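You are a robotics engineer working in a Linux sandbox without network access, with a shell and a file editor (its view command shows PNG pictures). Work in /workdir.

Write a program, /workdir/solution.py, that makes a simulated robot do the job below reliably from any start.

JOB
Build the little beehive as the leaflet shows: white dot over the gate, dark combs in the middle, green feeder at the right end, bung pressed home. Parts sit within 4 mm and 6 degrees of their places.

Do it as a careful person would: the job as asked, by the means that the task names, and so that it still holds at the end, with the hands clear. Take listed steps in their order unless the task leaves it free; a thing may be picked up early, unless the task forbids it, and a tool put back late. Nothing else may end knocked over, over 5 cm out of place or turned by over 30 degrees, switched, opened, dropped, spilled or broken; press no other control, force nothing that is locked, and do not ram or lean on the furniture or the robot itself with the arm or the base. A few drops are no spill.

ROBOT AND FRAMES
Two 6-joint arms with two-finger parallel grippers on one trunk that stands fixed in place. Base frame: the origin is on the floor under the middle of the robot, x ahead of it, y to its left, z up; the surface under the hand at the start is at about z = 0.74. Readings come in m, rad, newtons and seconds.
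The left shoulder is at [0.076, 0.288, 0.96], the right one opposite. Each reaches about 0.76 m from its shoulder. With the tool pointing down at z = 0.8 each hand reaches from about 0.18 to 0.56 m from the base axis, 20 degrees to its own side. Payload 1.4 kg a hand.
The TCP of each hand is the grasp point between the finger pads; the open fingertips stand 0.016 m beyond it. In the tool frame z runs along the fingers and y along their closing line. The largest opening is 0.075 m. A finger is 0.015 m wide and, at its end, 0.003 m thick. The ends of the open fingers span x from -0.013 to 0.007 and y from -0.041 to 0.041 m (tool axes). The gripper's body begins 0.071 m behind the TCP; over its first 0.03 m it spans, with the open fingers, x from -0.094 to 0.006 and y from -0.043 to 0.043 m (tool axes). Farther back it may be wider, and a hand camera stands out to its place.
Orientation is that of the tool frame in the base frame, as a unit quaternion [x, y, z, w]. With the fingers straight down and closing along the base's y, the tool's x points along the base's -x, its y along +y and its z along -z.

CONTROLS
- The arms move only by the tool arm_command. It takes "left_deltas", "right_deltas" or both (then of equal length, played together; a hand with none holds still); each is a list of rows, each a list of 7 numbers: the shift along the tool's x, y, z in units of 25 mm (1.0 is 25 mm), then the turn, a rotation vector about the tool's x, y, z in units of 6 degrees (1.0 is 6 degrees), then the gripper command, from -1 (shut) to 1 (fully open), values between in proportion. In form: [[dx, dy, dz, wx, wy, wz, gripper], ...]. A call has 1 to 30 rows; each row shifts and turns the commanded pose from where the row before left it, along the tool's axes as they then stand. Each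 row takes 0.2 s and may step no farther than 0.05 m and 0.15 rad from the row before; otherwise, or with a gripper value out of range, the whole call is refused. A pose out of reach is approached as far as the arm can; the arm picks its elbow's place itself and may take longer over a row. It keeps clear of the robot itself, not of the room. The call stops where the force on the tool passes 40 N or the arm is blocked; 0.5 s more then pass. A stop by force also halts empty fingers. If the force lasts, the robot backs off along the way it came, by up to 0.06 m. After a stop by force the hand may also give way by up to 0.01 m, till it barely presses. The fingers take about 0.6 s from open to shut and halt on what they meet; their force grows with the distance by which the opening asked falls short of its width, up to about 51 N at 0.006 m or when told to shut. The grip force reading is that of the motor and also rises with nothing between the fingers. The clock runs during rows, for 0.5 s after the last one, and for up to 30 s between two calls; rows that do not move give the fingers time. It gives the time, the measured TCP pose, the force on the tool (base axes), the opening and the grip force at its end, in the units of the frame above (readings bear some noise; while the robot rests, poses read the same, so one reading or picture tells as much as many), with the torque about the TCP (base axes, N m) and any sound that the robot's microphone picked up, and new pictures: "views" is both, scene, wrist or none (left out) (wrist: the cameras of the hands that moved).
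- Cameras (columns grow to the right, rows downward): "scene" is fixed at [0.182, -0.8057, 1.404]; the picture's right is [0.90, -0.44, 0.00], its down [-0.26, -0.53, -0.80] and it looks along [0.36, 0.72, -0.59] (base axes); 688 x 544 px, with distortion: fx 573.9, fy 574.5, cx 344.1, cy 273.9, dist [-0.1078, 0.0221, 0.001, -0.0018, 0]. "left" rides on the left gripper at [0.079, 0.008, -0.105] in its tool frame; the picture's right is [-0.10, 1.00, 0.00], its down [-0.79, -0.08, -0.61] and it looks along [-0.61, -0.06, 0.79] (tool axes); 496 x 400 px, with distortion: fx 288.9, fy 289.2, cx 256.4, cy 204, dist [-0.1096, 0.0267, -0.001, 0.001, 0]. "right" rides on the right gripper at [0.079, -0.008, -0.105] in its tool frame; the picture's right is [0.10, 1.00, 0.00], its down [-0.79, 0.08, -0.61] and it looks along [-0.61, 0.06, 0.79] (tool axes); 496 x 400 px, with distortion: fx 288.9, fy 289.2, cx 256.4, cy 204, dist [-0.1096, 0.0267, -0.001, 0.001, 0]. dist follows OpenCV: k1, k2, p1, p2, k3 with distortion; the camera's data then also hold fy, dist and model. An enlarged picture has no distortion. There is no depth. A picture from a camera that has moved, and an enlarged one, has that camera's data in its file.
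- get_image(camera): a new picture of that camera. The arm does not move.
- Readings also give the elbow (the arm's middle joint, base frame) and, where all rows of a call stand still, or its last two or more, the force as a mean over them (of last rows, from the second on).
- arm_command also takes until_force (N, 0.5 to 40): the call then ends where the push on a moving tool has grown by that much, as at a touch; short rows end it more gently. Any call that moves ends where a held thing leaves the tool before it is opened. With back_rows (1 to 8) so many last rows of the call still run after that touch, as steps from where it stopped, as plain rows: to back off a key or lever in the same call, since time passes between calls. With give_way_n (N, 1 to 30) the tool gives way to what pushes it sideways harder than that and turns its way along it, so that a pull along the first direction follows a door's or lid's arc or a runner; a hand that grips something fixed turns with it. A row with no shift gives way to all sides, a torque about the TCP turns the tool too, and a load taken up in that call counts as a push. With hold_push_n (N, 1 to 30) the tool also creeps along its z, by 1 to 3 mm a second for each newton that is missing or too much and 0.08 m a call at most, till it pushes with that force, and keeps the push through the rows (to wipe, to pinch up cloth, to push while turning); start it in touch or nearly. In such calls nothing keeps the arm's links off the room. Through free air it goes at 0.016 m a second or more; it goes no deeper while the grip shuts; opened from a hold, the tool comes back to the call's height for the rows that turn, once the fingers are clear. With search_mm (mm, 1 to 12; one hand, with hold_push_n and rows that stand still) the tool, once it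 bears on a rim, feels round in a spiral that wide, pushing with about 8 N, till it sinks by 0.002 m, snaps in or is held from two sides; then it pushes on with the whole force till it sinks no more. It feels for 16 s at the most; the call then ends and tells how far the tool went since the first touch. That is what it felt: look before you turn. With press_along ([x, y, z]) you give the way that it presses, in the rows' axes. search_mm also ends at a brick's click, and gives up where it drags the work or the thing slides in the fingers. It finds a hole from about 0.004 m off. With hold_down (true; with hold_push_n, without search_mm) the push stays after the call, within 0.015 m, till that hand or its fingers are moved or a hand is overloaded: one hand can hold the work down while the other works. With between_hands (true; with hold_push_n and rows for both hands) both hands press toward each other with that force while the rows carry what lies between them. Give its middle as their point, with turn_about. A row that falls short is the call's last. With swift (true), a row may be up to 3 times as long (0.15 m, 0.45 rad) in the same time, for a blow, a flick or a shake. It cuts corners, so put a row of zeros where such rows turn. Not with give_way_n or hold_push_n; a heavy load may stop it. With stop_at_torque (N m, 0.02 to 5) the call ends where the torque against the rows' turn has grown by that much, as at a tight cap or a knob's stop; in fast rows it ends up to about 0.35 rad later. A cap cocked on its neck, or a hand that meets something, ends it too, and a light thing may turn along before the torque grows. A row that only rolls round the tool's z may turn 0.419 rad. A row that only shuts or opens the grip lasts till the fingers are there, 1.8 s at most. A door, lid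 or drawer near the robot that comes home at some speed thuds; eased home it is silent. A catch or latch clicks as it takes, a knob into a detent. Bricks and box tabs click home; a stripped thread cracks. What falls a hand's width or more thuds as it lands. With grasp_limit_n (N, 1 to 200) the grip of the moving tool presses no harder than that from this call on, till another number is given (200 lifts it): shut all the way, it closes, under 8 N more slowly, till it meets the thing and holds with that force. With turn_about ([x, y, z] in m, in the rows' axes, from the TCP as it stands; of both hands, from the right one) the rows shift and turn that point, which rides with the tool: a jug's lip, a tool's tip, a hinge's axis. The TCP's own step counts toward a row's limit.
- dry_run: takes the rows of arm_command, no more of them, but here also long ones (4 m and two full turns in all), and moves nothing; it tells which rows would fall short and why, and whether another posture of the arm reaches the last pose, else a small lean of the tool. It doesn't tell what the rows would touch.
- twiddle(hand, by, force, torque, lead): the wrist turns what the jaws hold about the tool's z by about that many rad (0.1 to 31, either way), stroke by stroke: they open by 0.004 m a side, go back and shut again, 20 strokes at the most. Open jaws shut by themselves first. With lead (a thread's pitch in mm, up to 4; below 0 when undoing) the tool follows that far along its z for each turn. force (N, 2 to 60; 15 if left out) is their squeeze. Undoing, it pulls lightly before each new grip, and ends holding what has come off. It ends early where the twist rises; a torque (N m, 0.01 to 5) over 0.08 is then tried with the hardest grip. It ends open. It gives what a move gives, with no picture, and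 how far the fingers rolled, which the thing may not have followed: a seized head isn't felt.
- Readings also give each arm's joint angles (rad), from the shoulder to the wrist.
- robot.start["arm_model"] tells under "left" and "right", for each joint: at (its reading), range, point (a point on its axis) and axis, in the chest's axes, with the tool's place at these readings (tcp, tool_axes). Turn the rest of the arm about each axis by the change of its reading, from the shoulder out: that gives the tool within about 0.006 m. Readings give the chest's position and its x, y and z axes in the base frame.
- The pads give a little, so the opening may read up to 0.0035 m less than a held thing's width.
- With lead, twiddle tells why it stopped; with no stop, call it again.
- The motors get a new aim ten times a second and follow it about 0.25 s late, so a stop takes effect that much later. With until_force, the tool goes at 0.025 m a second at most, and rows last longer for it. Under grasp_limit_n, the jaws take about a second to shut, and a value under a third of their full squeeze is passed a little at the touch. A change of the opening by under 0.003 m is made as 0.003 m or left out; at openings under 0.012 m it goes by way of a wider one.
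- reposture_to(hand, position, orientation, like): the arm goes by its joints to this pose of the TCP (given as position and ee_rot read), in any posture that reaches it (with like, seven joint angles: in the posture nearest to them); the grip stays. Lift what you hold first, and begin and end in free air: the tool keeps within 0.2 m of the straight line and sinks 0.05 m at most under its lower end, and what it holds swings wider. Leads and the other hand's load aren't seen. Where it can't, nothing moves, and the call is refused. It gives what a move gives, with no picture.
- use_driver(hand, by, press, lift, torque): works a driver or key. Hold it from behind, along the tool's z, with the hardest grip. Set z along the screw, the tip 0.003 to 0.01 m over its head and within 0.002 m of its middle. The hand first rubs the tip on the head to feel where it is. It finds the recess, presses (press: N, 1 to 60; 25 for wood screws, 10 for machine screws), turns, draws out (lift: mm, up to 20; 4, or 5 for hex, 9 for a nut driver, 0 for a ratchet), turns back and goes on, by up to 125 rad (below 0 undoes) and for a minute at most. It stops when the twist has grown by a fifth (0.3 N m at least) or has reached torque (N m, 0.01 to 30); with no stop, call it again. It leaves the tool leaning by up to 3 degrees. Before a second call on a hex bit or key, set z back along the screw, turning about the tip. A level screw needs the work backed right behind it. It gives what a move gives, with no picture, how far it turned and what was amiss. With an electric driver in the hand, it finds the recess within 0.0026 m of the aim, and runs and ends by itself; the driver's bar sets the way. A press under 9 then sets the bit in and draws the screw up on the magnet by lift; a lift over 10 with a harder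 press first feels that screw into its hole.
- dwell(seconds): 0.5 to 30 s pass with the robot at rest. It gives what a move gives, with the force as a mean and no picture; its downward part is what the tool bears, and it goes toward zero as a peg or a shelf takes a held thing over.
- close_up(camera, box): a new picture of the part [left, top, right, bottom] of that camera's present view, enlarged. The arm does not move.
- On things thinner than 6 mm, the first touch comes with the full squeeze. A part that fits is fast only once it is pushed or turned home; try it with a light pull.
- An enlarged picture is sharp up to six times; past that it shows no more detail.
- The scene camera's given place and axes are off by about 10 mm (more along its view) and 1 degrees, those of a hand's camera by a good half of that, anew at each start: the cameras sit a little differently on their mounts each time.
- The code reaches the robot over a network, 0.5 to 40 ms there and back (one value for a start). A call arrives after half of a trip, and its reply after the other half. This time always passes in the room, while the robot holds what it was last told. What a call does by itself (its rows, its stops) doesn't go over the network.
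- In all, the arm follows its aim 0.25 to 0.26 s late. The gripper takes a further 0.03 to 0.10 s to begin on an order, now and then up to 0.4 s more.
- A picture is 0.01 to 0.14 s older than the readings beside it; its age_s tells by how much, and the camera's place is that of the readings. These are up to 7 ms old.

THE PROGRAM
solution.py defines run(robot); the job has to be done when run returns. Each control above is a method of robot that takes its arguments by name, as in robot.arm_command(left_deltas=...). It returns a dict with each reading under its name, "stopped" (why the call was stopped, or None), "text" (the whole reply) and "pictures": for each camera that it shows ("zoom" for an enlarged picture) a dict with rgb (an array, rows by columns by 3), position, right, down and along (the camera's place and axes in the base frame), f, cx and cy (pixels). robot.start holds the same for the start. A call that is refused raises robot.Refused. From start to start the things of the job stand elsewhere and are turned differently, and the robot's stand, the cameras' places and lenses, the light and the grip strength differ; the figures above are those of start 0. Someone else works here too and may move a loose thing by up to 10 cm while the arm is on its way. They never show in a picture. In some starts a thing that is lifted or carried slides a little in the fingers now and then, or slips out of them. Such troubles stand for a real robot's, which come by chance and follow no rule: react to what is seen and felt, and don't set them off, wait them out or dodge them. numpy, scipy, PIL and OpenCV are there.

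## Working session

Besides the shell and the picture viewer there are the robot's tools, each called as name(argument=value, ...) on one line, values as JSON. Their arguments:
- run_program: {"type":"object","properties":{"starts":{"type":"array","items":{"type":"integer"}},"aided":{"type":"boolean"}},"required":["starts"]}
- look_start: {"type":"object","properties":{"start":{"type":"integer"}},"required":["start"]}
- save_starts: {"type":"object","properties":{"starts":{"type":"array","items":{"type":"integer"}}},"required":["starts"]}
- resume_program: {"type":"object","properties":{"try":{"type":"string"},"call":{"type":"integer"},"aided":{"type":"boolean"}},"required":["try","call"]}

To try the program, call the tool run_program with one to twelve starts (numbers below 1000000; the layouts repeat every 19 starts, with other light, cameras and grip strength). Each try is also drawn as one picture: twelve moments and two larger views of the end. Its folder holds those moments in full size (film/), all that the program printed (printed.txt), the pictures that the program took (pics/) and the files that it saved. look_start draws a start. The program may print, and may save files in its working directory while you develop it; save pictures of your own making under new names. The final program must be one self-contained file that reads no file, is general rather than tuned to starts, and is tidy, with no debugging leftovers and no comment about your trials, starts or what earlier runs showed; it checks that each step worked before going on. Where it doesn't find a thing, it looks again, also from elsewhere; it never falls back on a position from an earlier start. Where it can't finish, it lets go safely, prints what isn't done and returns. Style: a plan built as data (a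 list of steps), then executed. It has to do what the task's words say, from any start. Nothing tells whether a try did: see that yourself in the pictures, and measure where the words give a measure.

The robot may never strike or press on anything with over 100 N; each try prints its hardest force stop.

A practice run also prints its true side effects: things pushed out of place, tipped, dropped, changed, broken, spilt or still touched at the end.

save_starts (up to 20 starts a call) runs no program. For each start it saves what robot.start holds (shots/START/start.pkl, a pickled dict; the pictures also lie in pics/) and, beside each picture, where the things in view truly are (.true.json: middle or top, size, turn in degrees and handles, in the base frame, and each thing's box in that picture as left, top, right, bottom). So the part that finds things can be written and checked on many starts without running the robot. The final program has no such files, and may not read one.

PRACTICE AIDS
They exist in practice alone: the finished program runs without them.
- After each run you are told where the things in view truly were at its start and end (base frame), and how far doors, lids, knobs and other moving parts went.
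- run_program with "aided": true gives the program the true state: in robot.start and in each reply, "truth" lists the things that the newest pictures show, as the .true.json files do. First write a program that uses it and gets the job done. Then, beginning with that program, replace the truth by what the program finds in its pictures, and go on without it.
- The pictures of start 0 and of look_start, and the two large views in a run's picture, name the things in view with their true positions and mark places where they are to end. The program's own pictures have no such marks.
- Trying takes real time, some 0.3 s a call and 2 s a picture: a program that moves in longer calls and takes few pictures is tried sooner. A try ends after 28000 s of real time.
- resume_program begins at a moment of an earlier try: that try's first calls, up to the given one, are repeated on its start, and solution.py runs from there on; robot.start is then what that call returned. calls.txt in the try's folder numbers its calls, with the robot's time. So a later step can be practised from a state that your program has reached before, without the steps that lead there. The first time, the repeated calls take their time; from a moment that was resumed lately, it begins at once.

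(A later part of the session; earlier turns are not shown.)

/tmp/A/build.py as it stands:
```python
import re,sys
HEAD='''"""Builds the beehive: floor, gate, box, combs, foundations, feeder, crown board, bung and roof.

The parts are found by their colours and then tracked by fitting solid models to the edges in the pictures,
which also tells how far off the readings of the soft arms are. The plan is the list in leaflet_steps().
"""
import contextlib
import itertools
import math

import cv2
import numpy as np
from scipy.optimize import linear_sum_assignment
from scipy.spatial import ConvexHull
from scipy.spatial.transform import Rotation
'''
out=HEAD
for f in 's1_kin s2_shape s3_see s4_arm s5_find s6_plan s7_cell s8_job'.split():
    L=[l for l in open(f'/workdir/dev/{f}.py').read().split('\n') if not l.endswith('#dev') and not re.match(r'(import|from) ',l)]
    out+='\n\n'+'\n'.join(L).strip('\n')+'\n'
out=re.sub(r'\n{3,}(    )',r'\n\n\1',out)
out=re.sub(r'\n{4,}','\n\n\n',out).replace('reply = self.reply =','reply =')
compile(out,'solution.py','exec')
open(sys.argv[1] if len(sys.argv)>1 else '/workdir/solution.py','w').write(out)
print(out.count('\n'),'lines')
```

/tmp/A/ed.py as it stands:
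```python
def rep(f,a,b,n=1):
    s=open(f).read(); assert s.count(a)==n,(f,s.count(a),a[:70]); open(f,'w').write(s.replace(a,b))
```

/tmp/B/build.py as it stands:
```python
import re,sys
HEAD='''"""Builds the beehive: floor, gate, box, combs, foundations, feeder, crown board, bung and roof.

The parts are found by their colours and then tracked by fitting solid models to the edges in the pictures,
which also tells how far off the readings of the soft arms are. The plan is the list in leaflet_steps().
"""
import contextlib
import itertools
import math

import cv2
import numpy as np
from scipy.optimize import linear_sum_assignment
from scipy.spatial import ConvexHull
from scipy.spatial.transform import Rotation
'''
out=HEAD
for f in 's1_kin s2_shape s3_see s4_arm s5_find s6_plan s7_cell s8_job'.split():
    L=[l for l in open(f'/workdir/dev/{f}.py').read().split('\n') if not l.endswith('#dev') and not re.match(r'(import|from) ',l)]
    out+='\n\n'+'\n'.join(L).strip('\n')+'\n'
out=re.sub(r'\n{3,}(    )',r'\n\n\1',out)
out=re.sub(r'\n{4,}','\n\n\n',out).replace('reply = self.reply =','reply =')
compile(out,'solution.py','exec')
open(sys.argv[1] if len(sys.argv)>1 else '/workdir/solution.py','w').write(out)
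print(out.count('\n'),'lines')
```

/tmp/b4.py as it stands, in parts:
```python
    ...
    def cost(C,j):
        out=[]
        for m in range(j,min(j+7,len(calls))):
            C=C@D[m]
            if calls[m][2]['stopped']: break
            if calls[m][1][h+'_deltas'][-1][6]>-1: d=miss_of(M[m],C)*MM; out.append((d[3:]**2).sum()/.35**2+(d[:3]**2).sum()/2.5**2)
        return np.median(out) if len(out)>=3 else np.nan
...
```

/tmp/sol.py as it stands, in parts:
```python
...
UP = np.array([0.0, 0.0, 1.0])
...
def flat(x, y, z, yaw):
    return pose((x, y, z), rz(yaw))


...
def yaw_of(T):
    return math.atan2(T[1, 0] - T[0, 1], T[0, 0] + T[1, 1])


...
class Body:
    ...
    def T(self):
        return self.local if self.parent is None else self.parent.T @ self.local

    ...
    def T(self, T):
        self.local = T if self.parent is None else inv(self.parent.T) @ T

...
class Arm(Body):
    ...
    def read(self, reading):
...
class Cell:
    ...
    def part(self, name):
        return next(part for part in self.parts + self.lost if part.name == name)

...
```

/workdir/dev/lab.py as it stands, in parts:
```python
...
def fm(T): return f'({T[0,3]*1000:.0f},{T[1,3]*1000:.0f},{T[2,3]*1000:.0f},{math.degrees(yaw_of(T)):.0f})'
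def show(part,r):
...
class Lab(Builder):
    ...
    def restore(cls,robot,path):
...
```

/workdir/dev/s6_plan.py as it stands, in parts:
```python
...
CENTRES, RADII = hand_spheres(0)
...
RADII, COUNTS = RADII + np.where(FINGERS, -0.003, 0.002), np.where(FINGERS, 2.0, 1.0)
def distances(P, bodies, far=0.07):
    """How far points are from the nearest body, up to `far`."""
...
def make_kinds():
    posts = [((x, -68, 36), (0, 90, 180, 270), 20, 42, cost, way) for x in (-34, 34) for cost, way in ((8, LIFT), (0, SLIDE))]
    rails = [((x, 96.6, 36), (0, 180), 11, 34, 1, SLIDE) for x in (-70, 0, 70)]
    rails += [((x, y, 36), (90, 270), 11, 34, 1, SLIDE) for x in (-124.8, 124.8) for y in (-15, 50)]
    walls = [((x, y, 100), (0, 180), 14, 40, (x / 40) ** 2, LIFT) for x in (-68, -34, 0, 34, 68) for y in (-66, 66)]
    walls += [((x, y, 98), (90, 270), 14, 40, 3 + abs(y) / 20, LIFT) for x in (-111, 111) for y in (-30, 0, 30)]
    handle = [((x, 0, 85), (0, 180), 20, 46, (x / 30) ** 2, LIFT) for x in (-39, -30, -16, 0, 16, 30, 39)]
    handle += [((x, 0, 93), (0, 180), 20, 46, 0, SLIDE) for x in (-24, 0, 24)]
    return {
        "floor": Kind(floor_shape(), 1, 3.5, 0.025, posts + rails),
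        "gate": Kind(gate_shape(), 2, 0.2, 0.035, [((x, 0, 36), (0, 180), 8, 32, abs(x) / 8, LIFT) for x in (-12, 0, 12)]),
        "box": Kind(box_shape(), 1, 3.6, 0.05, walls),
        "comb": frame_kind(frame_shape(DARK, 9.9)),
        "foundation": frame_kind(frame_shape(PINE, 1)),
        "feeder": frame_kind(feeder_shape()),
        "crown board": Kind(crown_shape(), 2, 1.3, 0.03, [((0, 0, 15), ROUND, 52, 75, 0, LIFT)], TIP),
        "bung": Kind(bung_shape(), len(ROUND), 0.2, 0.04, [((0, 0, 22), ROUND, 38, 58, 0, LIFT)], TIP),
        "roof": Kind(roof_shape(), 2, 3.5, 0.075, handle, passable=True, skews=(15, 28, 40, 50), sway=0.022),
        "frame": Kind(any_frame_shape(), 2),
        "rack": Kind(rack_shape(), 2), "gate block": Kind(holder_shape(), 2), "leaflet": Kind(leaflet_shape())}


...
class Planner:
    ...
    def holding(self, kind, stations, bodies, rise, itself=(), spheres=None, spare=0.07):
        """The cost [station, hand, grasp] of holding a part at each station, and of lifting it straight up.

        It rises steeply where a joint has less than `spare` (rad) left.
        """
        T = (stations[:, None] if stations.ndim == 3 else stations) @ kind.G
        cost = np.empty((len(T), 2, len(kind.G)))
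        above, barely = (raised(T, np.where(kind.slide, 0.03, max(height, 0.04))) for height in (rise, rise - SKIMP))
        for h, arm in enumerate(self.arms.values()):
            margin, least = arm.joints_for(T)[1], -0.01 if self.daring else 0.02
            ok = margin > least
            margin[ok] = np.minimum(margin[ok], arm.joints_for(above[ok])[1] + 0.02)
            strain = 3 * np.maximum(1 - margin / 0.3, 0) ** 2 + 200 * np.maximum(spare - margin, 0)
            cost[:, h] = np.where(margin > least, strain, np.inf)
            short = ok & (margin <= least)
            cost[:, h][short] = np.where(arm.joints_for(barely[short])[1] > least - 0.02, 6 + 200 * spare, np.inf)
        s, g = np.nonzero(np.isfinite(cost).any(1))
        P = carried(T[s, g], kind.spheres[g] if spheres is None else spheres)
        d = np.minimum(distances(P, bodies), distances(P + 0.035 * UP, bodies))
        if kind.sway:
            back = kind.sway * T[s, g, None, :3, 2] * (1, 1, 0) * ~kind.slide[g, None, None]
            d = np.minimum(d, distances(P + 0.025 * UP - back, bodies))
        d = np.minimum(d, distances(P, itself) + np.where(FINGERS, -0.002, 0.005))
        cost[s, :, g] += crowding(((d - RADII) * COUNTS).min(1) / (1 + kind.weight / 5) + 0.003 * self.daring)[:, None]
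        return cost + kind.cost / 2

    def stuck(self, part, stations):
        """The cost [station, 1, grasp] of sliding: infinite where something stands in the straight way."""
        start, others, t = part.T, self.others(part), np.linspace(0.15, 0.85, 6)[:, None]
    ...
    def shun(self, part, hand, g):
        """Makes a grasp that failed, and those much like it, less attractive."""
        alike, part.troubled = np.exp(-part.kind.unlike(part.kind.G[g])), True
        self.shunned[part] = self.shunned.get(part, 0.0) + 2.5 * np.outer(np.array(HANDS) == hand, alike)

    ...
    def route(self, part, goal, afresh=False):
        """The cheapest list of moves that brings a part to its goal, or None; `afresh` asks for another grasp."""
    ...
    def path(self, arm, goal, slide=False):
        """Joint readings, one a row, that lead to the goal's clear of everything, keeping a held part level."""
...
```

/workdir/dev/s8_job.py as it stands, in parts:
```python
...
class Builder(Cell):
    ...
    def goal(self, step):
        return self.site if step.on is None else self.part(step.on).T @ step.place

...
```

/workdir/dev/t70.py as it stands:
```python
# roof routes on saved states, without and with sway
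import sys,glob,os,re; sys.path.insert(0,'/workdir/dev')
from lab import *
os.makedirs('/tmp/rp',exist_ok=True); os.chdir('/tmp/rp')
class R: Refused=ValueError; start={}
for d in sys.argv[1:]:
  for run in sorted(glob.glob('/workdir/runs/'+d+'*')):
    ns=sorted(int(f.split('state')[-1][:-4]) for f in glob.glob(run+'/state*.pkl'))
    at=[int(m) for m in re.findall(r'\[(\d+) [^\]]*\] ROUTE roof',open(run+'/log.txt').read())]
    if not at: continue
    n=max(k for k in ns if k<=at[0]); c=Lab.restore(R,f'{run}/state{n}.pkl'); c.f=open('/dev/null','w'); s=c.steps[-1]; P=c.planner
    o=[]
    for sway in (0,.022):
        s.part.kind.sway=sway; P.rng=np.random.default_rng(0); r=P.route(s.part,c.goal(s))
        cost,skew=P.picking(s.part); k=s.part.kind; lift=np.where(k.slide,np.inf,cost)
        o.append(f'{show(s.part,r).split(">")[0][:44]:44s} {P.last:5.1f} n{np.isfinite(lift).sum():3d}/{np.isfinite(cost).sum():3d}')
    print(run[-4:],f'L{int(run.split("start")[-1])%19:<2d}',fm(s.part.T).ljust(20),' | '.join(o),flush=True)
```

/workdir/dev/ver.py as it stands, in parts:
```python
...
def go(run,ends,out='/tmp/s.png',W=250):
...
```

```bash
cd /workdir/dev; export OMP_NUM_THREADS=1 OPENBLAS_NUM_THREADS=1; python3 - <<'E'
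from ed import rep
rep('s6_plan.py','sway=0.022),','sway=0.016),')
rep('s6_plan.py','        if kind.sway:\n','        if kind.sway and not self.daring:\n')
E
sed -i 's/(0,.022)/(0,.016)/' t70.py
cat > t72.py <<'E'
import sys,glob,os,re; sys.path.insert(0,'/workdir/dev')
from lab import *
os.chdir('/tmp/rp')
class R: Refused=ValueError; start={}
for f in sys.argv[1:]:
    c=Lab.restore(R,'/workdir/runs/'+f); s=c.steps[-1]; P=c.planner; T0=s.part.T
    for dx,dy,a in ((0,0,0),(.004,0,0),(-.004,0,0),(-.007,0,0),(-.012,0,0),(-.02,0,0),(-.035,0,0),(-.01,.01,8),(-.01,-.01,-8),(-.03,-.03,20)):
        s.part.T=flat(T0[0,3]+dx,T0[1,3]+dy,T0[2,3],yaw_of(T0)+math.radians(a)); o=[]
        for sway in (0,.016):
            s.part.kind.sway=sway; P.rng=np.random.default_rng(0); r=P.route(s.part,c.goal(s)); o.append(f'{show(s.part,r).rsplit(">",1)[0][:75]:75s} {P.last:5.1f}')
        print(fm(s.part.T),' | '.join(o),flush=True)
E
(python3 t70.py 063 058 057 > /tmp/t70a.txt 2>&1 &) ; python3 t72.py 063_start5138/state430.pkl; sleep 45; cat /tmp/t70a.txt | awk '{print}' | cut -c1-160
```

```text
(787,-307,739,-5) r70[-30   0]=(350,-60,920,80)l62[30  0]                                      13.3 | r62[-16   0]=(350,-60,920,80)l62[39  0]                                      15.1
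(791,-307,739,-5) r70[-30   0]=(350,-60,920,80)l62[30  0]                                      12.8 | r62[-16   0]=(350,-60,920,80)l62[39  0]                                      14.8
(783,-307,739,-5) r62[-16   0]=(350,-60,920,80)l62[39  0]                                      13.4 | r70[-16   0]=(350,-60,920,80)l62[39  0]                                      16.9
(780,-307,739,-5) r62[-16   0]=(350,-60,920,80)l62[39  0]                                      13.6 | r62[-16   0]~-15=(350,-60,920,80)l62[39  0]                                  19.0
(775,-307,739,-5) r62[-16   0]=(350,-60,920,80)l62[39  0]                                      14.1 | r70s[-24   0]>(807,-311,740,-3)r70[-30   0]=(350,-60,920,80)l62[30  0]       26.8
(767,-307,739,-5) r70[-16   0]=(350,-60,920,80)l62[39  0]                                      17.1 | r54s[-24   0]~28>(781,-330,740,1)r70[-16   0]=(350,-60,920,80)l62[39  0]     42.6
(752,-307,739,-5) r70[-39   0]~50=(350,-60,920,80)l62[30  0]                                   26.2 | r70[-39   0]~50=(350,-60,920,80)l62[30  0]                                   26.2
(777,-297,739,3) r62[-16   0]=(350,-60,920,80)l62[39  0]                                      13.9 | r70[-39   0]~28=(350,-60,920,80)l62[30  0]                                   20.5
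(777,-317,739,-13) r62[-16   0]=(350,-60,920,80)l62[39  0]                                      13.9 | r70[-39   0]~-28=(350,-60,920,80)l62[30  0]                                  19.4
(757,-337,739,15) r62[-16   0]~15=(350,-60,920,80)l62[39  0]                                   19.5 | r70[-39   0]~28=(350,-60,920,80)l62[30  0]                                   20.5
5100 L8  (785,-305,739,175)   r62[16  0]=(350,-60,920,-100)l62[-39   0]     13.4 n  7/ 10 | r62[16  0]=(350,-60,920,-100)l62[-39   0]     15.1 n  5/  8
5138 L8  (787,-307,739,-5)    r62[-16   0]=(350,-60,920,80)l62[39  0]       13.3 n  7/ 10 | r62[-16   0]=(350,-60,920,80)l62[39  0]       15.1 n  5/  8
5157 L8  (783,-304,739,-5)    r70[-30   0]=(350,-60,920,80)l62[30  0]       13.3 n  7/ 10 | r62[-16   0]=(350,-60,920,80)l62[39  0]       15.1 n  5/  8
5176 L8  (786,-306,739,-5)    r62[-16   0]=(350,-60,920,80)l62[39  0]       13.3 n  7/ 10 | r62[-16   0]=(350,-60,920,80)l62[39  0]       15.1 n  5/  8
5042 L7  (655,-129,739,103)   l70[30  0]~15                                  7.7 n 20/ 31 | l70[30  0]~15                                  7.7 n 17/ 28
5043 L8  (786,-306,739,-5)    r62[-16   0]=(350,-60,920,80)l62[39  0]       13.3 n  7/ 10 | r62[-16   0]=(350,-60,920,80)l62[39  0]       15.1 n  5/  8
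5044 L9  (648,-269,739,7)     r62[-16   0]                                   2.9 n 25/ 37 | r62[-16   0]                                   4.7 n 25/ 37
5045 L10 (590,-150,739,81)    r70[-30   0]                                   3.2 n 48/ 76 | r70[-30   0]                                   3.2 n 48/ 76
5046 L11 (604,-288,739,102)   r70[30  0]~15                                  8.0 n 59/ 87 | r62[16  0]~15                                  8.2 n 59/ 87
5047 L12 (740,-386,739,123)   r70[39  0]=(350,-60,920,-100)l54[-16   0]     13.7 n 10/ 14 | r70[39  0]=(350,-60,920,-100)l54[-16   0]     13.7 n 10/ 14
5048 L13 (714,-418,739,56)    r70[-30   0]~-15                               8.2 n  9/ 15 | r70[-30   0]~-15                               8.4 n  9/ 15
5049 L14 (572,-273,739,92)    r54[-39   0]~-15                               7.5 n 71/103 | r54[-39   0]~-15                               7.5 n 69/101
5050 L15 (666,-243,739,94)    r70[-39   0]~-28                              13.2 n 16/ 19 | r70[-39   0]~-28                              13.2 n 15/ 18
5055 L1  (587,-342,739,101)   r62[30  0]~15                                  6.5 n 56/ 84 | r62[30  0]~15                                  6.5 n 56/ 84
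5056 L2  (619,-286,739,86)    r62[-39   0]~-28                               9.1 n 41/ 65 | r62[-39   0]~-28                               9.1 n 41/ 65
5060 L6  (602,-271,739,101)   r54[-30   0]~-28=(350,-60,920,80)l70[30  0]   20.8 n 40/ 63 | r54[-30   0]~-28=(350,-60,920,80)l70[30  0]   20.8 n 40/ 63
5030 L14 (572,-275,739,92)    r54[16  0]~15                                  7.0 n 73/107 | r62[-39   0]~-15                               8.0 n 71/105
5032 L16 (749,-344,739,96)    r70[39  0]~50                                 17.6 n  3/  5 | r70[39  0]~50                                 17.6 n  3/  5
```

```bash
cd /workdir/dev; export OMP_NUM_THREADS=1 OPENBLAS_NUM_THREADS=1; pkill -f t70.py; python3 - <<'E'
from ed import rep
rep('s6_plan.py','''        if kind.sway and not self.daring:
            back = kind.sway * T[s, g, None, :3, 2] * (1, 1, 0) * ~kind.slide[g, None, None]
            d = np.minimum(d, distances(P + 0.025 * UP - back, bodies))
''','')
rep('s6_plan.py','''+ 0.003 * self.daring)[:, None]
''','''+ 0.003 * self.daring)[:, None]
        if kind.sway:
            back = kind.sway * T[s, g, None, :3, 2] * (1, 1, 0) * ~kind.slide[g, None, None]
            cost[s, :, g] += 400 * np.maximum(0.003 - (distances(P + 0.025 * UP - back, bodies) - RADII).min(1), 0)[:, None]
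''')
E
cat > t73.py <<'E'
# the order in which grasps would be tried after slips
import sys,glob,os,re; sys.path.insert(0,'/workdir/dev')
from lab import *
os.chdir('/tmp/rp')
class R: Refused=ValueError; start={}
c=Lab.restore(R,'/workdir/runs/063_start5138/state446.pkl'); s=c.steps[-1]; P=c.planner
for k in range(4):
    r=P.route(s.part,c.goal(s)); print(k,show(s.part,r),round(P.last,1)); P.shun(s.part,r[0][1],r[0][2])
E
(python3 t70.py 063 058 057 > /tmp/t70a.txt 2>&1 &) ; python3 t72.py 063_start5138/state430.pkl; python3 t73.py; sleep 35; cat /tmp/t70a.txt | cut -c1-160
```

```text
(787,-307,739,-5) r70[-30   0]=(350,-60,920,80)l62[30  0]                                      13.3 | r62[-16   0]=(350,-60,920,80)l62[39  0]                                      13.5
(791,-307,739,-5) r70[-30   0]=(350,-60,920,80)l62[30  0]                                      12.8 | r62[-16   0]=(350,-60,920,80)l62[39  0]                                      13.5
(783,-307,739,-5) r62[-16   0]=(350,-60,920,80)l62[39  0]                                      13.4 | r62[-16   0]=(350,-60,920,80)l62[39  0]                                      15.2
(780,-307,739,-5) r62[-16   0]=(350,-60,920,80)l62[39  0]                                      13.6 | r62[-16   0]=(350,-60,920,80)l62[39  0]                                      16.6
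(775,-307,739,-5) r62[-16   0]=(350,-60,920,80)l62[39  0]                                      14.1 | r62[-16   0]=(350,-60,920,80)l62[39  0]                                      19.1
(767,-307,739,-5) r70[-16   0]=(350,-60,920,80)l62[39  0]                                      17.1 | r70[-16   0]=(350,-60,920,80)l62[39  0]                                      21.9
(752,-307,739,-5) r70[-39   0]~50=(350,-60,920,80)l62[30  0]                                   26.2 | r70[-39   0]~50=(350,-60,920,80)l62[30  0]                                   26.2
(777,-297,739,3) r62[-16   0]=(350,-60,920,80)l62[39  0]                                      13.9 | r62[-16   0]=(350,-60,920,80)l62[39  0]                                      18.3
(777,-317,739,-13) r62[-16   0]=(350,-60,920,80)l62[39  0]                                      13.9 | r62[-16   0]=(350,-60,920,80)l62[39  0]                                      17.4
(757,-337,739,15) r62[-16   0]~15=(350,-60,920,80)l62[39  0]                                   19.5 | r70[-39   0]~28=(350,-60,920,80)l62[30  0]                                   20.5
0 r62[-16   0]=(350,-60,920,80)l62[39  0]>(629,-9,856,137) 16.5
1 r70[-16   0]=(350,-60,920,80)l62[39  0]>(629,-9,856,137) 17.9
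2 r62[-16   0]=(350,-60,920,80)l62[39  0]>(629,-9,856,137) 20.2
3 r70[-16   0]=(350,-60,920,80)l62[39  0]>(629,-9,856,137) 21.5
5100 L8  (785,-305,739,175)   r62[16  0]=(350,-60,920,-100)l62[-39   0]     13.4 n  7/ 10 | r62[16  0]=(350,-60,920,-100)l62[-39   0]     13.5 n  7/ 10
5138 L8  (787,-307,739,-5)    r62[-16   0]=(350,-60,920,80)l62[39  0]       13.3 n  7/ 10 | r62[-16   0]=(350,-60,920,80)l62[39  0]       13.6 n  7/ 10
5157 L8  (783,-304,739,-5)    r70[-30   0]=(350,-60,920,80)l62[30  0]       13.3 n  7/ 10 | r62[-16   0]=(350,-60,920,80)l62[39  0]       13.5 n  7/ 10
5176 L8  (786,-306,739,-5)    r62[-16   0]=(350,-60,920,80)l62[39  0]       13.3 n  7/ 10 | r62[-16   0]=(350,-60,920,80)l62[39  0]       13.6 n  7/ 10
5042 L7  (655,-129,739,103)   l70[30  0]~15                                  7.7 n 20/ 31 | l70[30  0]~15                                  7.7 n 20/ 31
5043 L8  (786,-306,739,-5)    r62[-16   0]=(350,-60,920,80)l62[39  0]       13.3 n  7/ 10 | r62[-16   0]=(350,-60,920,80)l62[39  0]       13.4 n  7/ 10
5044 L9  (648,-269,739,7)     r62[-16   0]                                   2.9 n 25/ 37 | r62[-16   0]                                   3.3 n 25/ 37
5045 L10 (590,-150,739,81)    r70[-30   0]                                   3.2 n 48/ 76 | r70[-30   0]                                   3.2 n 48/ 76
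5046 L11 (604,-288,739,102)   r70[30  0]~15                                  8.0 n 59/ 87 | r62[16  0]~15                                  8.2 n 59/ 87
5047 L12 (740,-386,739,123)   r70[39  0]=(350,-60,920,-100)l54[-16   0]     13.7 n 10/ 14 | r70[39  0]=(350,-60,920,-100)l54[-16   0]     13.7 n 10/ 14
5048 L13 (714,-418,739,56)    r70[-30   0]~-15                               8.2 n  9/ 15 | r70[-30   0]~-15                               8.2 n  9/ 15
5049 L14 (572,-273,739,92)    r54[-39   0]~-15                               7.5 n 71/103 | r54[-39   0]~-15                               7.5 n 71/103
5050 L15 (666,-243,739,94)    r70[-39   0]~-28                              13.2 n 16/ 19 | r70[-39   0]~-28                              13.2 n 16/ 19
5055 L1  (587,-342,739,101)   r62[30  0]~15                                  6.5 n 56/ 84 | r62[30  0]~15                                  6.5 n 56/ 84
5056 L2  (619,-286,739,86)    r62[-39   0]~-28                               9.1 n 41/ 65 | r62[-39   0]~-28                               9.1 n 41/ 65
5060 L6  (602,-271,739,101)   r54[-30   0]~-28=(350,-60,920,80)l70[30  0]   20.8 n 40/ 63 | r54[-30   0]~-28=(350,-60,920,80)l70[30  0]   20.8 n 40/ 63
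5030 L14 (572,-275,739,92)    r54[16  0]~15                                  7.0 n 73/107 | r54[16  0]~15                                  7.9 n 73/107
```

```bash
cd /workdir/dev; pkill -f t70.py; python3 build.py /tmp/sol.py; python3 /tmp/unused.py; python3 build.py; cp ../solution.py cand5.py; diff cand4.py cand5.py; python3 -c "import ast;ast.parse(open('/workdir/solution.py').read())"; grep -n "#dev\|note(\|open(" ../solution.py
```

```text
2607 lines
unused ['_']
undefined []
long []
2607 lines
1286c1286
<     `pad` is the point between the fingers that goes there.
---
>     `pad` is the point between the fingers that goes there. A level hand may swing back by `sway` as it lifts the part.
1289,1290c1289,1290
<     def __init__(self, shape, turns=1, weight=0.0, rise=0.03, spots=(), pad=(0, 0, 0), passable=False, skews=()):
<         self.shape, self.turns, self.weight, self.rise, self.skews = shape, turns, weight, rise, skews
---
>     def __init__(self, shape, turns=1, weight=0.0, rise=0.03, spots=(), pad=(0, 0, 0), passable=False, skews=(), sway=0.0):
>         self.shape, self.turns, self.weight, self.rise, self.skews, self.sway = shape, turns, weight, rise, skews, sway
1356c1356
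<         "roof": Kind(roof_shape(), 2, 3.5, 0.075, handle, passable=True, skews=(15, 28, 40, 50)),
---
>         "roof": Kind(roof_shape(), 2, 3.5, 0.075, handle, passable=True, skews=(15, 28, 40, 50), sway=0.016),
1444a1445,1447
>         if kind.sway:
>             back = kind.sway * T[s, g, None, :3, 2] * (1, 1, 0) * ~kind.slide[g, None, None]
>             cost[s, :, g] += 400 * np.maximum(0.003 - (distances(P + 0.025 * UP - back, bodies) - RADII).min(1), 0)[:, None]
2270a2274,2275
>             if arm.sagged and self.planner.clearance(arm) < 0.008:
>                 self.back_off(arm)
```

run_program(starts=[5195,5214,5233,5252,5196,5198,5200,5201,5203,5209])

```text
start 5195: the program ran to its end; ended at 1048 s after 496 calls; force stops 0; side effects: none; picture: runs/064_start5195/film.png
truly, at the start (base frame, m): hive floor middle [0.664, 0.054, 0.758], turned -88.0 degrees; entrance gate middle [0.48, 0.104, 0.765], turned -88.0 degrees; hive box middle [0.737, 0.383, 0.795], turned 59.0 degrees; foundation frame middle [0.526, -0.189, 0.797], turned -93.0 degrees; foundation frame middle [0.52, -0.312, 0.797], turned -93.0 degrees; comb frame middle [0.524, -0.23, 0.797], turned -93.0 degrees; comb frame middle [0.516, -0.394, 0.797], turned -93.0 degrees; foundation frame middle [0.518, -0.353, 0.797], turned -93.0 degrees; frame feeder middle [0.522, -0.271, 0.797], turned -93.0 degrees; crown board middle [0.528, 0.34, 0.752], turned -90.0 degrees; hive roof middle [0.785, -0.306, 0.785], turned 175.0 degrees; cork bung middle [0.478, -0.085, 0.755], turned 69.0 degrees; gate block middle [0.48, 0.104, 0.748], turned -88.0 degrees; frame rack middle [0.521, -0.292, 0.789], turned -93.0 degrees
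truly, at the end (base frame, m): hive floor middle [0.608, -0.023, 0.758], turned -44.0 degrees; entrance gate middle [0.56, -0.072, 0.778], turned 136.0 degrees; hive box middle [0.62, -0.011, 0.813], turned -44.0 degrees; hive roof middle [0.622, -0.012, 0.901], turned -44.0 degrees; gate block middle [0.479, 0.104, 0.748], turned -88.0 degrees; frame rack middle [0.522, -0.292, 0.789], turned -93.0 degrees
The beehive is built.

start 5214: the program ran to its end; ended at 1026 s after 513 calls; force stops 0; side effects: none; picture: runs/064_start5214/film.png
truly, at the start (base frame, m): hive floor middle [0.664, 0.054, 0.758], turned -88.0 degrees; entrance gate middle [0.48, 0.104, 0.765], turned -88.0 degrees; hive box middle [0.737, 0.383, 0.795], turned 59.0 degrees; foundation frame middle [0.526, -0.189, 0.797], turned -93.0 degrees; foundation frame middle [0.52, -0.312, 0.797], turned -93.0 degrees; comb frame middle [0.524, -0.23, 0.797], turned -93.0 degrees; comb frame middle [0.516, -0.394, 0.797], turned -93.0 degrees; foundation frame middle [0.518, -0.353, 0.797], turned -93.0 degrees; frame feeder middle [0.522, -0.271, 0.797], turned -93.0 degrees; crown board middle [0.528, 0.34, 0.752], turned -90.0 degrees; hive roof middle [0.785, -0.306, 0.785], turned 175.0 degrees; cork bung middle [0.478, -0.085, 0.755], turned 69.0 degrees; gate block middle [0.48, 0.104, 0.748], turned -88.0 degrees; frame rack middle [0.521, -0.292, 0.789], turned -93.0 degrees
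truly, at the end (base frame, m): hive floor middle [0.616, -0.025, 0.758], turned -45.0 degrees; entrance gate middle [0.568, -0.073, 0.778], turned -45.0 degrees; hive box middle [0.628, -0.014, 0.813], turned -44.0 degrees; hive roof middle [0.63, -0.013, 0.901], turned -44.0 degrees; frame rack middle [0.522, -0.291, 0.789], turned -93.0 degrees; gate block middle [0.479, 0.104, 0.748], turned -88.0 degrees
The beehive is built.

start 5233: the program ran to its end; ended at 916 s after 467 calls; force stops 0; side effects: none; picture: runs/064_start5233/film.png
truly, at the start (base frame, m): hive floor middle [0.664, 0.054, 0.758], turned -88.0 degrees; entrance gate middle [0.48, 0.104, 0.765], turned -88.0 degrees; hive box middle [0.737, 0.383, 0.795], turned 59.0 degrees; foundation frame middle [0.526, -0.189, 0.797], turned -93.0 degrees; foundation frame middle [0.52, -0.312, 0.797], turned -93.0 degrees; comb frame middle [0.524, -0.23, 0.797], turned -93.0 degrees; comb frame middle [0.516, -0.394, 0.797], turned -93.0 degrees; foundation frame middle [0.518, -0.353, 0.797], turned -93.0 degrees; frame feeder middle [0.522, -0.271, 0.797], turned -93.0 degrees; crown board middle [0.528, 0.34, 0.752], turned -90.0 degrees; hive roof middle [0.785, -0.306, 0.785], turned 175.0 degrees; cork bung middle [0.478, -0.085, 0.755], turned 69.0 degrees; gate block middle [0.48, 0.104, 0.748], turned -88.0 degrees; frame rack middle [0.521, -0.292, 0.789], turned -93.0 degrees
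truly, at the end (base frame, m): hive floor middle [0.617, -0.021, 0.758], turned -45.0 degrees; entrance gate middle [0.569, -0.068, 0.778], turned -45.0 degrees; hive box middle [0.63, -0.009, 0.813], turned -45.0 degrees; hive roof middle [0.632, -0.01, 0.901], turned -45.0 degrees; frame rack middle [0.523, -0.292, 0.789], turned -93.0 degrees; gate block middle [0.479, 0.104, 0.748], turned -88.0 degrees
The beehive is built.

start 5252: the program ran to its end; ended at 954 s after 478 calls; force stops 0; side effects: none; picture: runs/064_start5252/film.png
truly, at the start (base frame, m): hive floor middle [0.664, 0.054, 0.758], turned -88.0 degrees; entrance gate middle [0.48, 0.104, 0.765], turned -88.0 degrees; hive box middle [0.737, 0.383, 0.795], turned 59.0 degrees; foundation frame middle [0.526, -0.189, 0.797], turned -93.0 degrees; foundation frame middle [0.52, -0.312, 0.797], turned -93.0 degrees; comb frame middle [0.524, -0.23, 0.797], turned -93.0 degrees; comb frame middle [0.516, -0.394, 0.797], turned -93.0 degrees; foundation frame middle [0.518, -0.353, 0.797], turned -93.0 degrees; frame feeder middle [0.522, -0.271, 0.797], turned -93.0 degrees; crown board middle [0.528, 0.34, 0.752], turned -90.0 degrees; hive roof middle [0.785, -0.306, 0.785], turned 175.0 degrees; cork bung middle [0.478, -0.085, 0.755], turned 69.0 degrees; gate block middle [0.48, 0.104, 0.748], turned -88.0 degrees; frame rack middle [0.521, -0.292, 0.789], turned -93.0 degrees
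truly, at the end (base frame, m): hive floor middle [0.619, -0.02, 0.758], turned -45.0 degrees; entrance gate middle [0.571, -0.067, 0.778], turned -46.0 degrees; hive box middle [0.631, -0.007, 0.813], turned -45.0 degrees; hive roof middle [0.632, -0.007, 0.901], turned -45.0 degrees; frame rack middle [0.522, -0.291, 0.789], turned -93.0 degrees; gate block middle [0.482, 0.104, 0.748], turned -88.0 degrees
The beehive is built.

start 5196: the program ran to its end; ended at 881 s after 465 calls; force stops 0; side effects: none; picture: runs/064_start5196/film.png
truly, at the start (base frame, m): hive floor middle [0.539, 0.099, 0.758], turned -85.0 degrees; entrance gate middle [0.378, 0.164, 0.765], turned -89.0 degrees; hive box middle [0.641, 0.508, 0.795], turned -140.0 degrees; foundation frame middle [0.374, -0.1, 0.797], turned -86.0 degrees; foundation frame middle [0.383, -0.223, 0.797], turned -86.0 degrees; comb frame middle [0.377, -0.141, 0.797], turned -86.0 degrees; comb frame middle [0.388, -0.304, 0.797], turned -86.0 degrees; foundation frame middle [0.386, -0.263, 0.797], turned -86.0 degrees; frame feeder middle [0.38, -0.182, 0.797], turned -86.0 degrees; crown board middle [0.362, 0.378, 0.752], turned -88.0 degrees; hive roof middle [0.652, -0.267, 0.785], turned 7.0 degrees; cork bung middle [0.365, 0.043, 0.755], turned -30.0 degrees; gate block middle [0.378, 0.164, 0.748], turned -89.0 degrees; frame rack middle [0.381, -0.202, 0.789], turned -86.0 degrees
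truly, at the end (base frame, m): hive floor middle [0.534, 0.014, 0.758], turned 156.0 degrees; hive box middle [0.527, -0.002, 0.813], turned 156.0 degrees; comb frame middle [0.543, -0.01, 0.817], turned -24.0 degrees; crown board middle [0.526, -0.003, 0.88], turned 156.0 degrees; hive roof middle [0.525, -0.003, 0.901], turned -25.0 degrees; frame rack middle [0.384, -0.202, 0.789], turned -86.0 degrees
The beehive is built.

start 5198: the program ran to its end; ended at 969 s after 491 calls; force stops 0; side effects: none; picture: runs/064_start5198/film.png
truly, at the start (base frame, m): hive floor middle [0.55, 0.019, 0.758], turned -89.0 degrees; entrance gate middle [0.382, -0.042, 0.765], turned -91.0 degrees; hive box middle [0.599, 0.364, 0.795], turned 15.0 degrees; foundation frame middle [0.377, -0.199, 0.797], turned -92.0 degrees; foundation frame middle [0.373, -0.322, 0.797], turned -92.0 degrees; comb frame middle [0.375, -0.24, 0.797], turned -92.0 degrees; comb frame middle [0.37, -0.404, 0.797], turned -92.0 degrees; foundation frame middle [0.371, -0.363, 0.797], turned -92.0 degrees; frame feeder middle [0.374, -0.281, 0.797], turned -92.0 degrees; crown board middle [0.363, 0.295, 0.752], turned -94.0 degrees; hive roof middle [0.607, -0.288, 0.785], turned -78.0 degrees; cork bung middle [0.297, -0.013, 0.755], turned 93.0 degrees; gate block middle [0.382, -0.042, 0.748], turned -91.0 degrees; frame rack middle [0.373, -0.302, 0.789], turned -92.0 degrees
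truly, at the end (base frame, m): hive floor middle [0.518, 0.008, 0.758], turned -90.0 degrees; entrance gate middle [0.45, 0.007, 0.778], turned -90.0 degrees; hive box middle [0.534, 0.009, 0.813], turned -90.0 degrees; crown board middle [0.533, 0.01, 0.88], turned -90.0 degrees; hive roof middle [0.534, 0.01, 0.901], turned 90.0 degrees; cork bung middle [0.533, 0.01, 0.893], turned -167.0 degrees; frame rack middle [0.377, -0.302, 0.789], turned -92.0 degrees
The beehive is built.

start 5200: the program ran to its end; ended at 1124 s after 559 calls; force stops 0; side effects: none; picture: runs/064_start5200/film.png
truly, at the start (base frame, m): hive floor middle [0.6, -0.007, 0.758], turned -16.0 degrees; entrance gate middle [0.392, 0.012, 0.765], turned -62.0 degrees; hive box middle [0.714, 0.358, 0.795], turned -103.0 degrees; foundation frame middle [0.434, -0.235, 0.797], turned -94.0 degrees; foundation frame middle [0.424, -0.358, 0.797], turned -94.0 degrees; comb frame middle [0.431, -0.276, 0.797], turned -94.0 degrees; comb frame middle [0.418, -0.44, 0.797], turned -94.0 degrees; foundation frame middle [0.421, -0.399, 0.797], turned -94.0 degrees; frame feeder middle [0.427, -0.317, 0.797], turned -94.0 degrees; crown board middle [0.46, 0.356, 0.752], turned -122.0 degrees; hive roof middle [0.711, -0.42, 0.785], turned -124.0 degrees; cork bung middle [0.372, -0.096, 0.755], turned -130.0 degrees; gate block middle [0.392, 0.012, 0.748], turned -62.0 degrees; frame rack middle [0.426, -0.338, 0.789], turned -94.0 degrees
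truly, at the end (base frame, m): hive floor middle [0.54, -0.071, 0.758], turned -108.0 degrees; entrance gate middle [0.475, -0.052, 0.778], turned -107.0 degrees; hive box middle [0.556, -0.076, 0.813], turned -108.0 degrees; hive roof middle [0.555, -0.077, 0.901], turned -107.0 degrees; frame rack middle [0.427, -0.337, 0.789], turned -94.0 degrees
The beehive is built.

start 5201: the program ran to its end; ended at 914 s after 454 calls; force stops 0; side effects: none; picture: runs/064_start5201/film.png
truly, at the start (base frame, m): hive floor middle [0.547, 0.054, 0.758], turned -86.0 degrees; entrance gate middle [0.374, 0.077, 0.765], turned -97.0 degrees; hive box middle [0.611, 0.351, 0.795], turned -92.0 degrees; foundation frame middle [0.371, -0.185, 0.797], turned -86.0 degrees; foundation frame middle [0.379, -0.308, 0.797], turned -86.0 degrees; comb frame middle [0.374, -0.226, 0.797], turned -86.0 degrees; comb frame middle [0.385, -0.39, 0.797], turned -86.0 degrees; foundation frame middle [0.382, -0.349, 0.797], turned -86.0 degrees; frame feeder middle [0.376, -0.267, 0.797], turned -86.0 degrees; crown board middle [0.41, 0.417, 0.752], turned 81.0 degrees; hive roof middle [0.57, -0.274, 0.785], turned -89.0 degrees; cork bung middle [0.299, 0.032, 0.755], turned -84.0 degrees; gate block middle [0.374, 0.077, 0.748], turned -97.0 degrees; frame rack middle [0.378, -0.287, 0.789], turned -86.0 degrees
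truly, at the end (base frame, m): hive floor middle [0.509, 0.022, 0.758], turned -95.0 degrees; entrance gate middle [0.442, 0.029, 0.778], turned -95.0 degrees; hive box middle [0.527, 0.021, 0.813], turned -95.0 degrees; crown board middle [0.526, 0.021, 0.88], turned 85.0 degrees; hive roof middle [0.526, 0.021, 0.901], turned -95.0 degrees; cork bung middle [0.526, 0.021, 0.893], turned 14.0 degrees; frame rack middle [0.38, -0.287, 0.789], turned -86.0 degrees; gate block middle [0.374, 0.077, 0.748], turned -97.0 degrees
The beehive is built.

start 5203: the program ran to its end; ended at 1197 s after 587 calls; force stops 0; side effects: none; picture: runs/064_start5203/film.png
truly, at the start (base frame, m): hive floor middle [0.697, 0.105, 0.758], turned -96.0 degrees; entrance gate middle [0.533, 0.147, 0.765], turned -95.0 degrees; hive box middle [0.723, 0.486, 0.795], turned 74.0 degrees; foundation frame middle [0.534, -0.143, 0.797], turned -98.0 degrees; foundation frame middle [0.517, -0.265, 0.797], turned -98.0 degrees; comb frame middle [0.528, -0.184, 0.797], turned -98.0 degrees; comb frame middle [0.506, -0.346, 0.797], turned -98.0 degrees; foundation frame middle [0.512, -0.306, 0.797], turned -98.0 degrees; frame feeder middle [0.523, -0.225, 0.797], turned -98.0 degrees; crown board middle [0.512, 0.395, 0.752], turned -91.0 degrees; hive roof middle [0.749, -0.342, 0.785], turned -84.0 degrees; cork bung middle [0.5, 0.026, 0.755], turned 134.0 degrees; gate block middle [0.533, 0.147, 0.748], turned -95.0 degrees; frame rack middle [0.52, -0.245, 0.789], turned -98.0 degrees
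truly, at the end (base frame, m): hive floor middle [0.653, 0.023, 0.758], turned -115.0 degrees; entrance gate middle [0.592, 0.052, 0.778], turned -115.0 degrees; hive box middle [0.669, 0.015, 0.813], turned -116.0 degrees; crown board middle [0.67, 0.017, 0.88], turned -115.0 degrees; hive roof middle [0.67, 0.016, 0.901], turned 65.0 degrees; cork bung middle [0.67, 0.017, 0.893], turned 82.0 degrees; frame rack middle [0.521, -0.245, 0.789], turned -98.0 degrees; gate block middle [0.532, 0.147, 0.748], turned -95.0 degrees
The beehive is built.

start 5209: the program ran to its end; ended at 1141 s after 542 calls; force stops 0; side effects: none; picture: runs/064_start5209/film.png
truly, at the start (base frame, m): hive floor middle [0.652, 0.007, 0.758], turned -95.0 degrees; entrance gate middle [0.479, 0.104, 0.765], turned -86.0 degrees; hive box middle [0.699, 0.39, 0.795], turned 89.0 degrees; foundation frame middle [0.451, -0.131, 0.797], turned -90.0 degrees; foundation frame middle [0.45, -0.254, 0.797], turned -90.0 degrees; comb frame middle [0.45, -0.172, 0.797], turned -90.0 degrees; comb frame middle [0.449, -0.336, 0.797], turned -90.0 degrees; foundation frame middle [0.449, -0.295, 0.797], turned -90.0 degrees; frame feeder middle [0.45, -0.213, 0.797], turned -90.0 degrees; crown board middle [0.504, 0.386, 0.752], turned -103.0 degrees; hive roof middle [0.819, -0.305, 0.785], turned -2.0 degrees; cork bung middle [0.402, -0.002, 0.755], turned -117.0 degrees; gate block middle [0.479, 0.104, 0.748], turned -86.0 degrees; frame rack middle [0.45, -0.233, 0.789], turned -90.0 degrees
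truly, at the end (base frame, m): hive floor middle [0.606, -0.034, 0.758], turned 130.0 degrees; hive box middle [0.593, -0.045, 0.813], turned 129.0 degrees; hive roof middle [0.593, -0.043, 0.901], turned 129.0 degrees; frame rack middle [0.451, -0.232, 0.789], turned -90.0 degrees; gate block middle [0.481, 0.104, 0.748], turned -86.0 degrees
Not done: box
```

```bash
cd /workdir/dev; export OMP_NUM_THREADS=1 OPENBLAS_NUM_THREADS=1; python3 -c "
import ver,verb,shutil
E={5195:(.62,-.011,-44),5214:(.628,-.014,-44.5),5233:(.63,-.009,-45),5252:(.631,-.007,-45),5196:(.527,-.002,156),5198:(.534,.009,-90),5200:(.556,-.076,-108),5201:(.527,.021,-95),5203:(.669,.015,-115.5),5209:(.593,-.045,129.5)}
ver.go('064',E,'/tmp/a.png')
"
```

```text
(no output)
```

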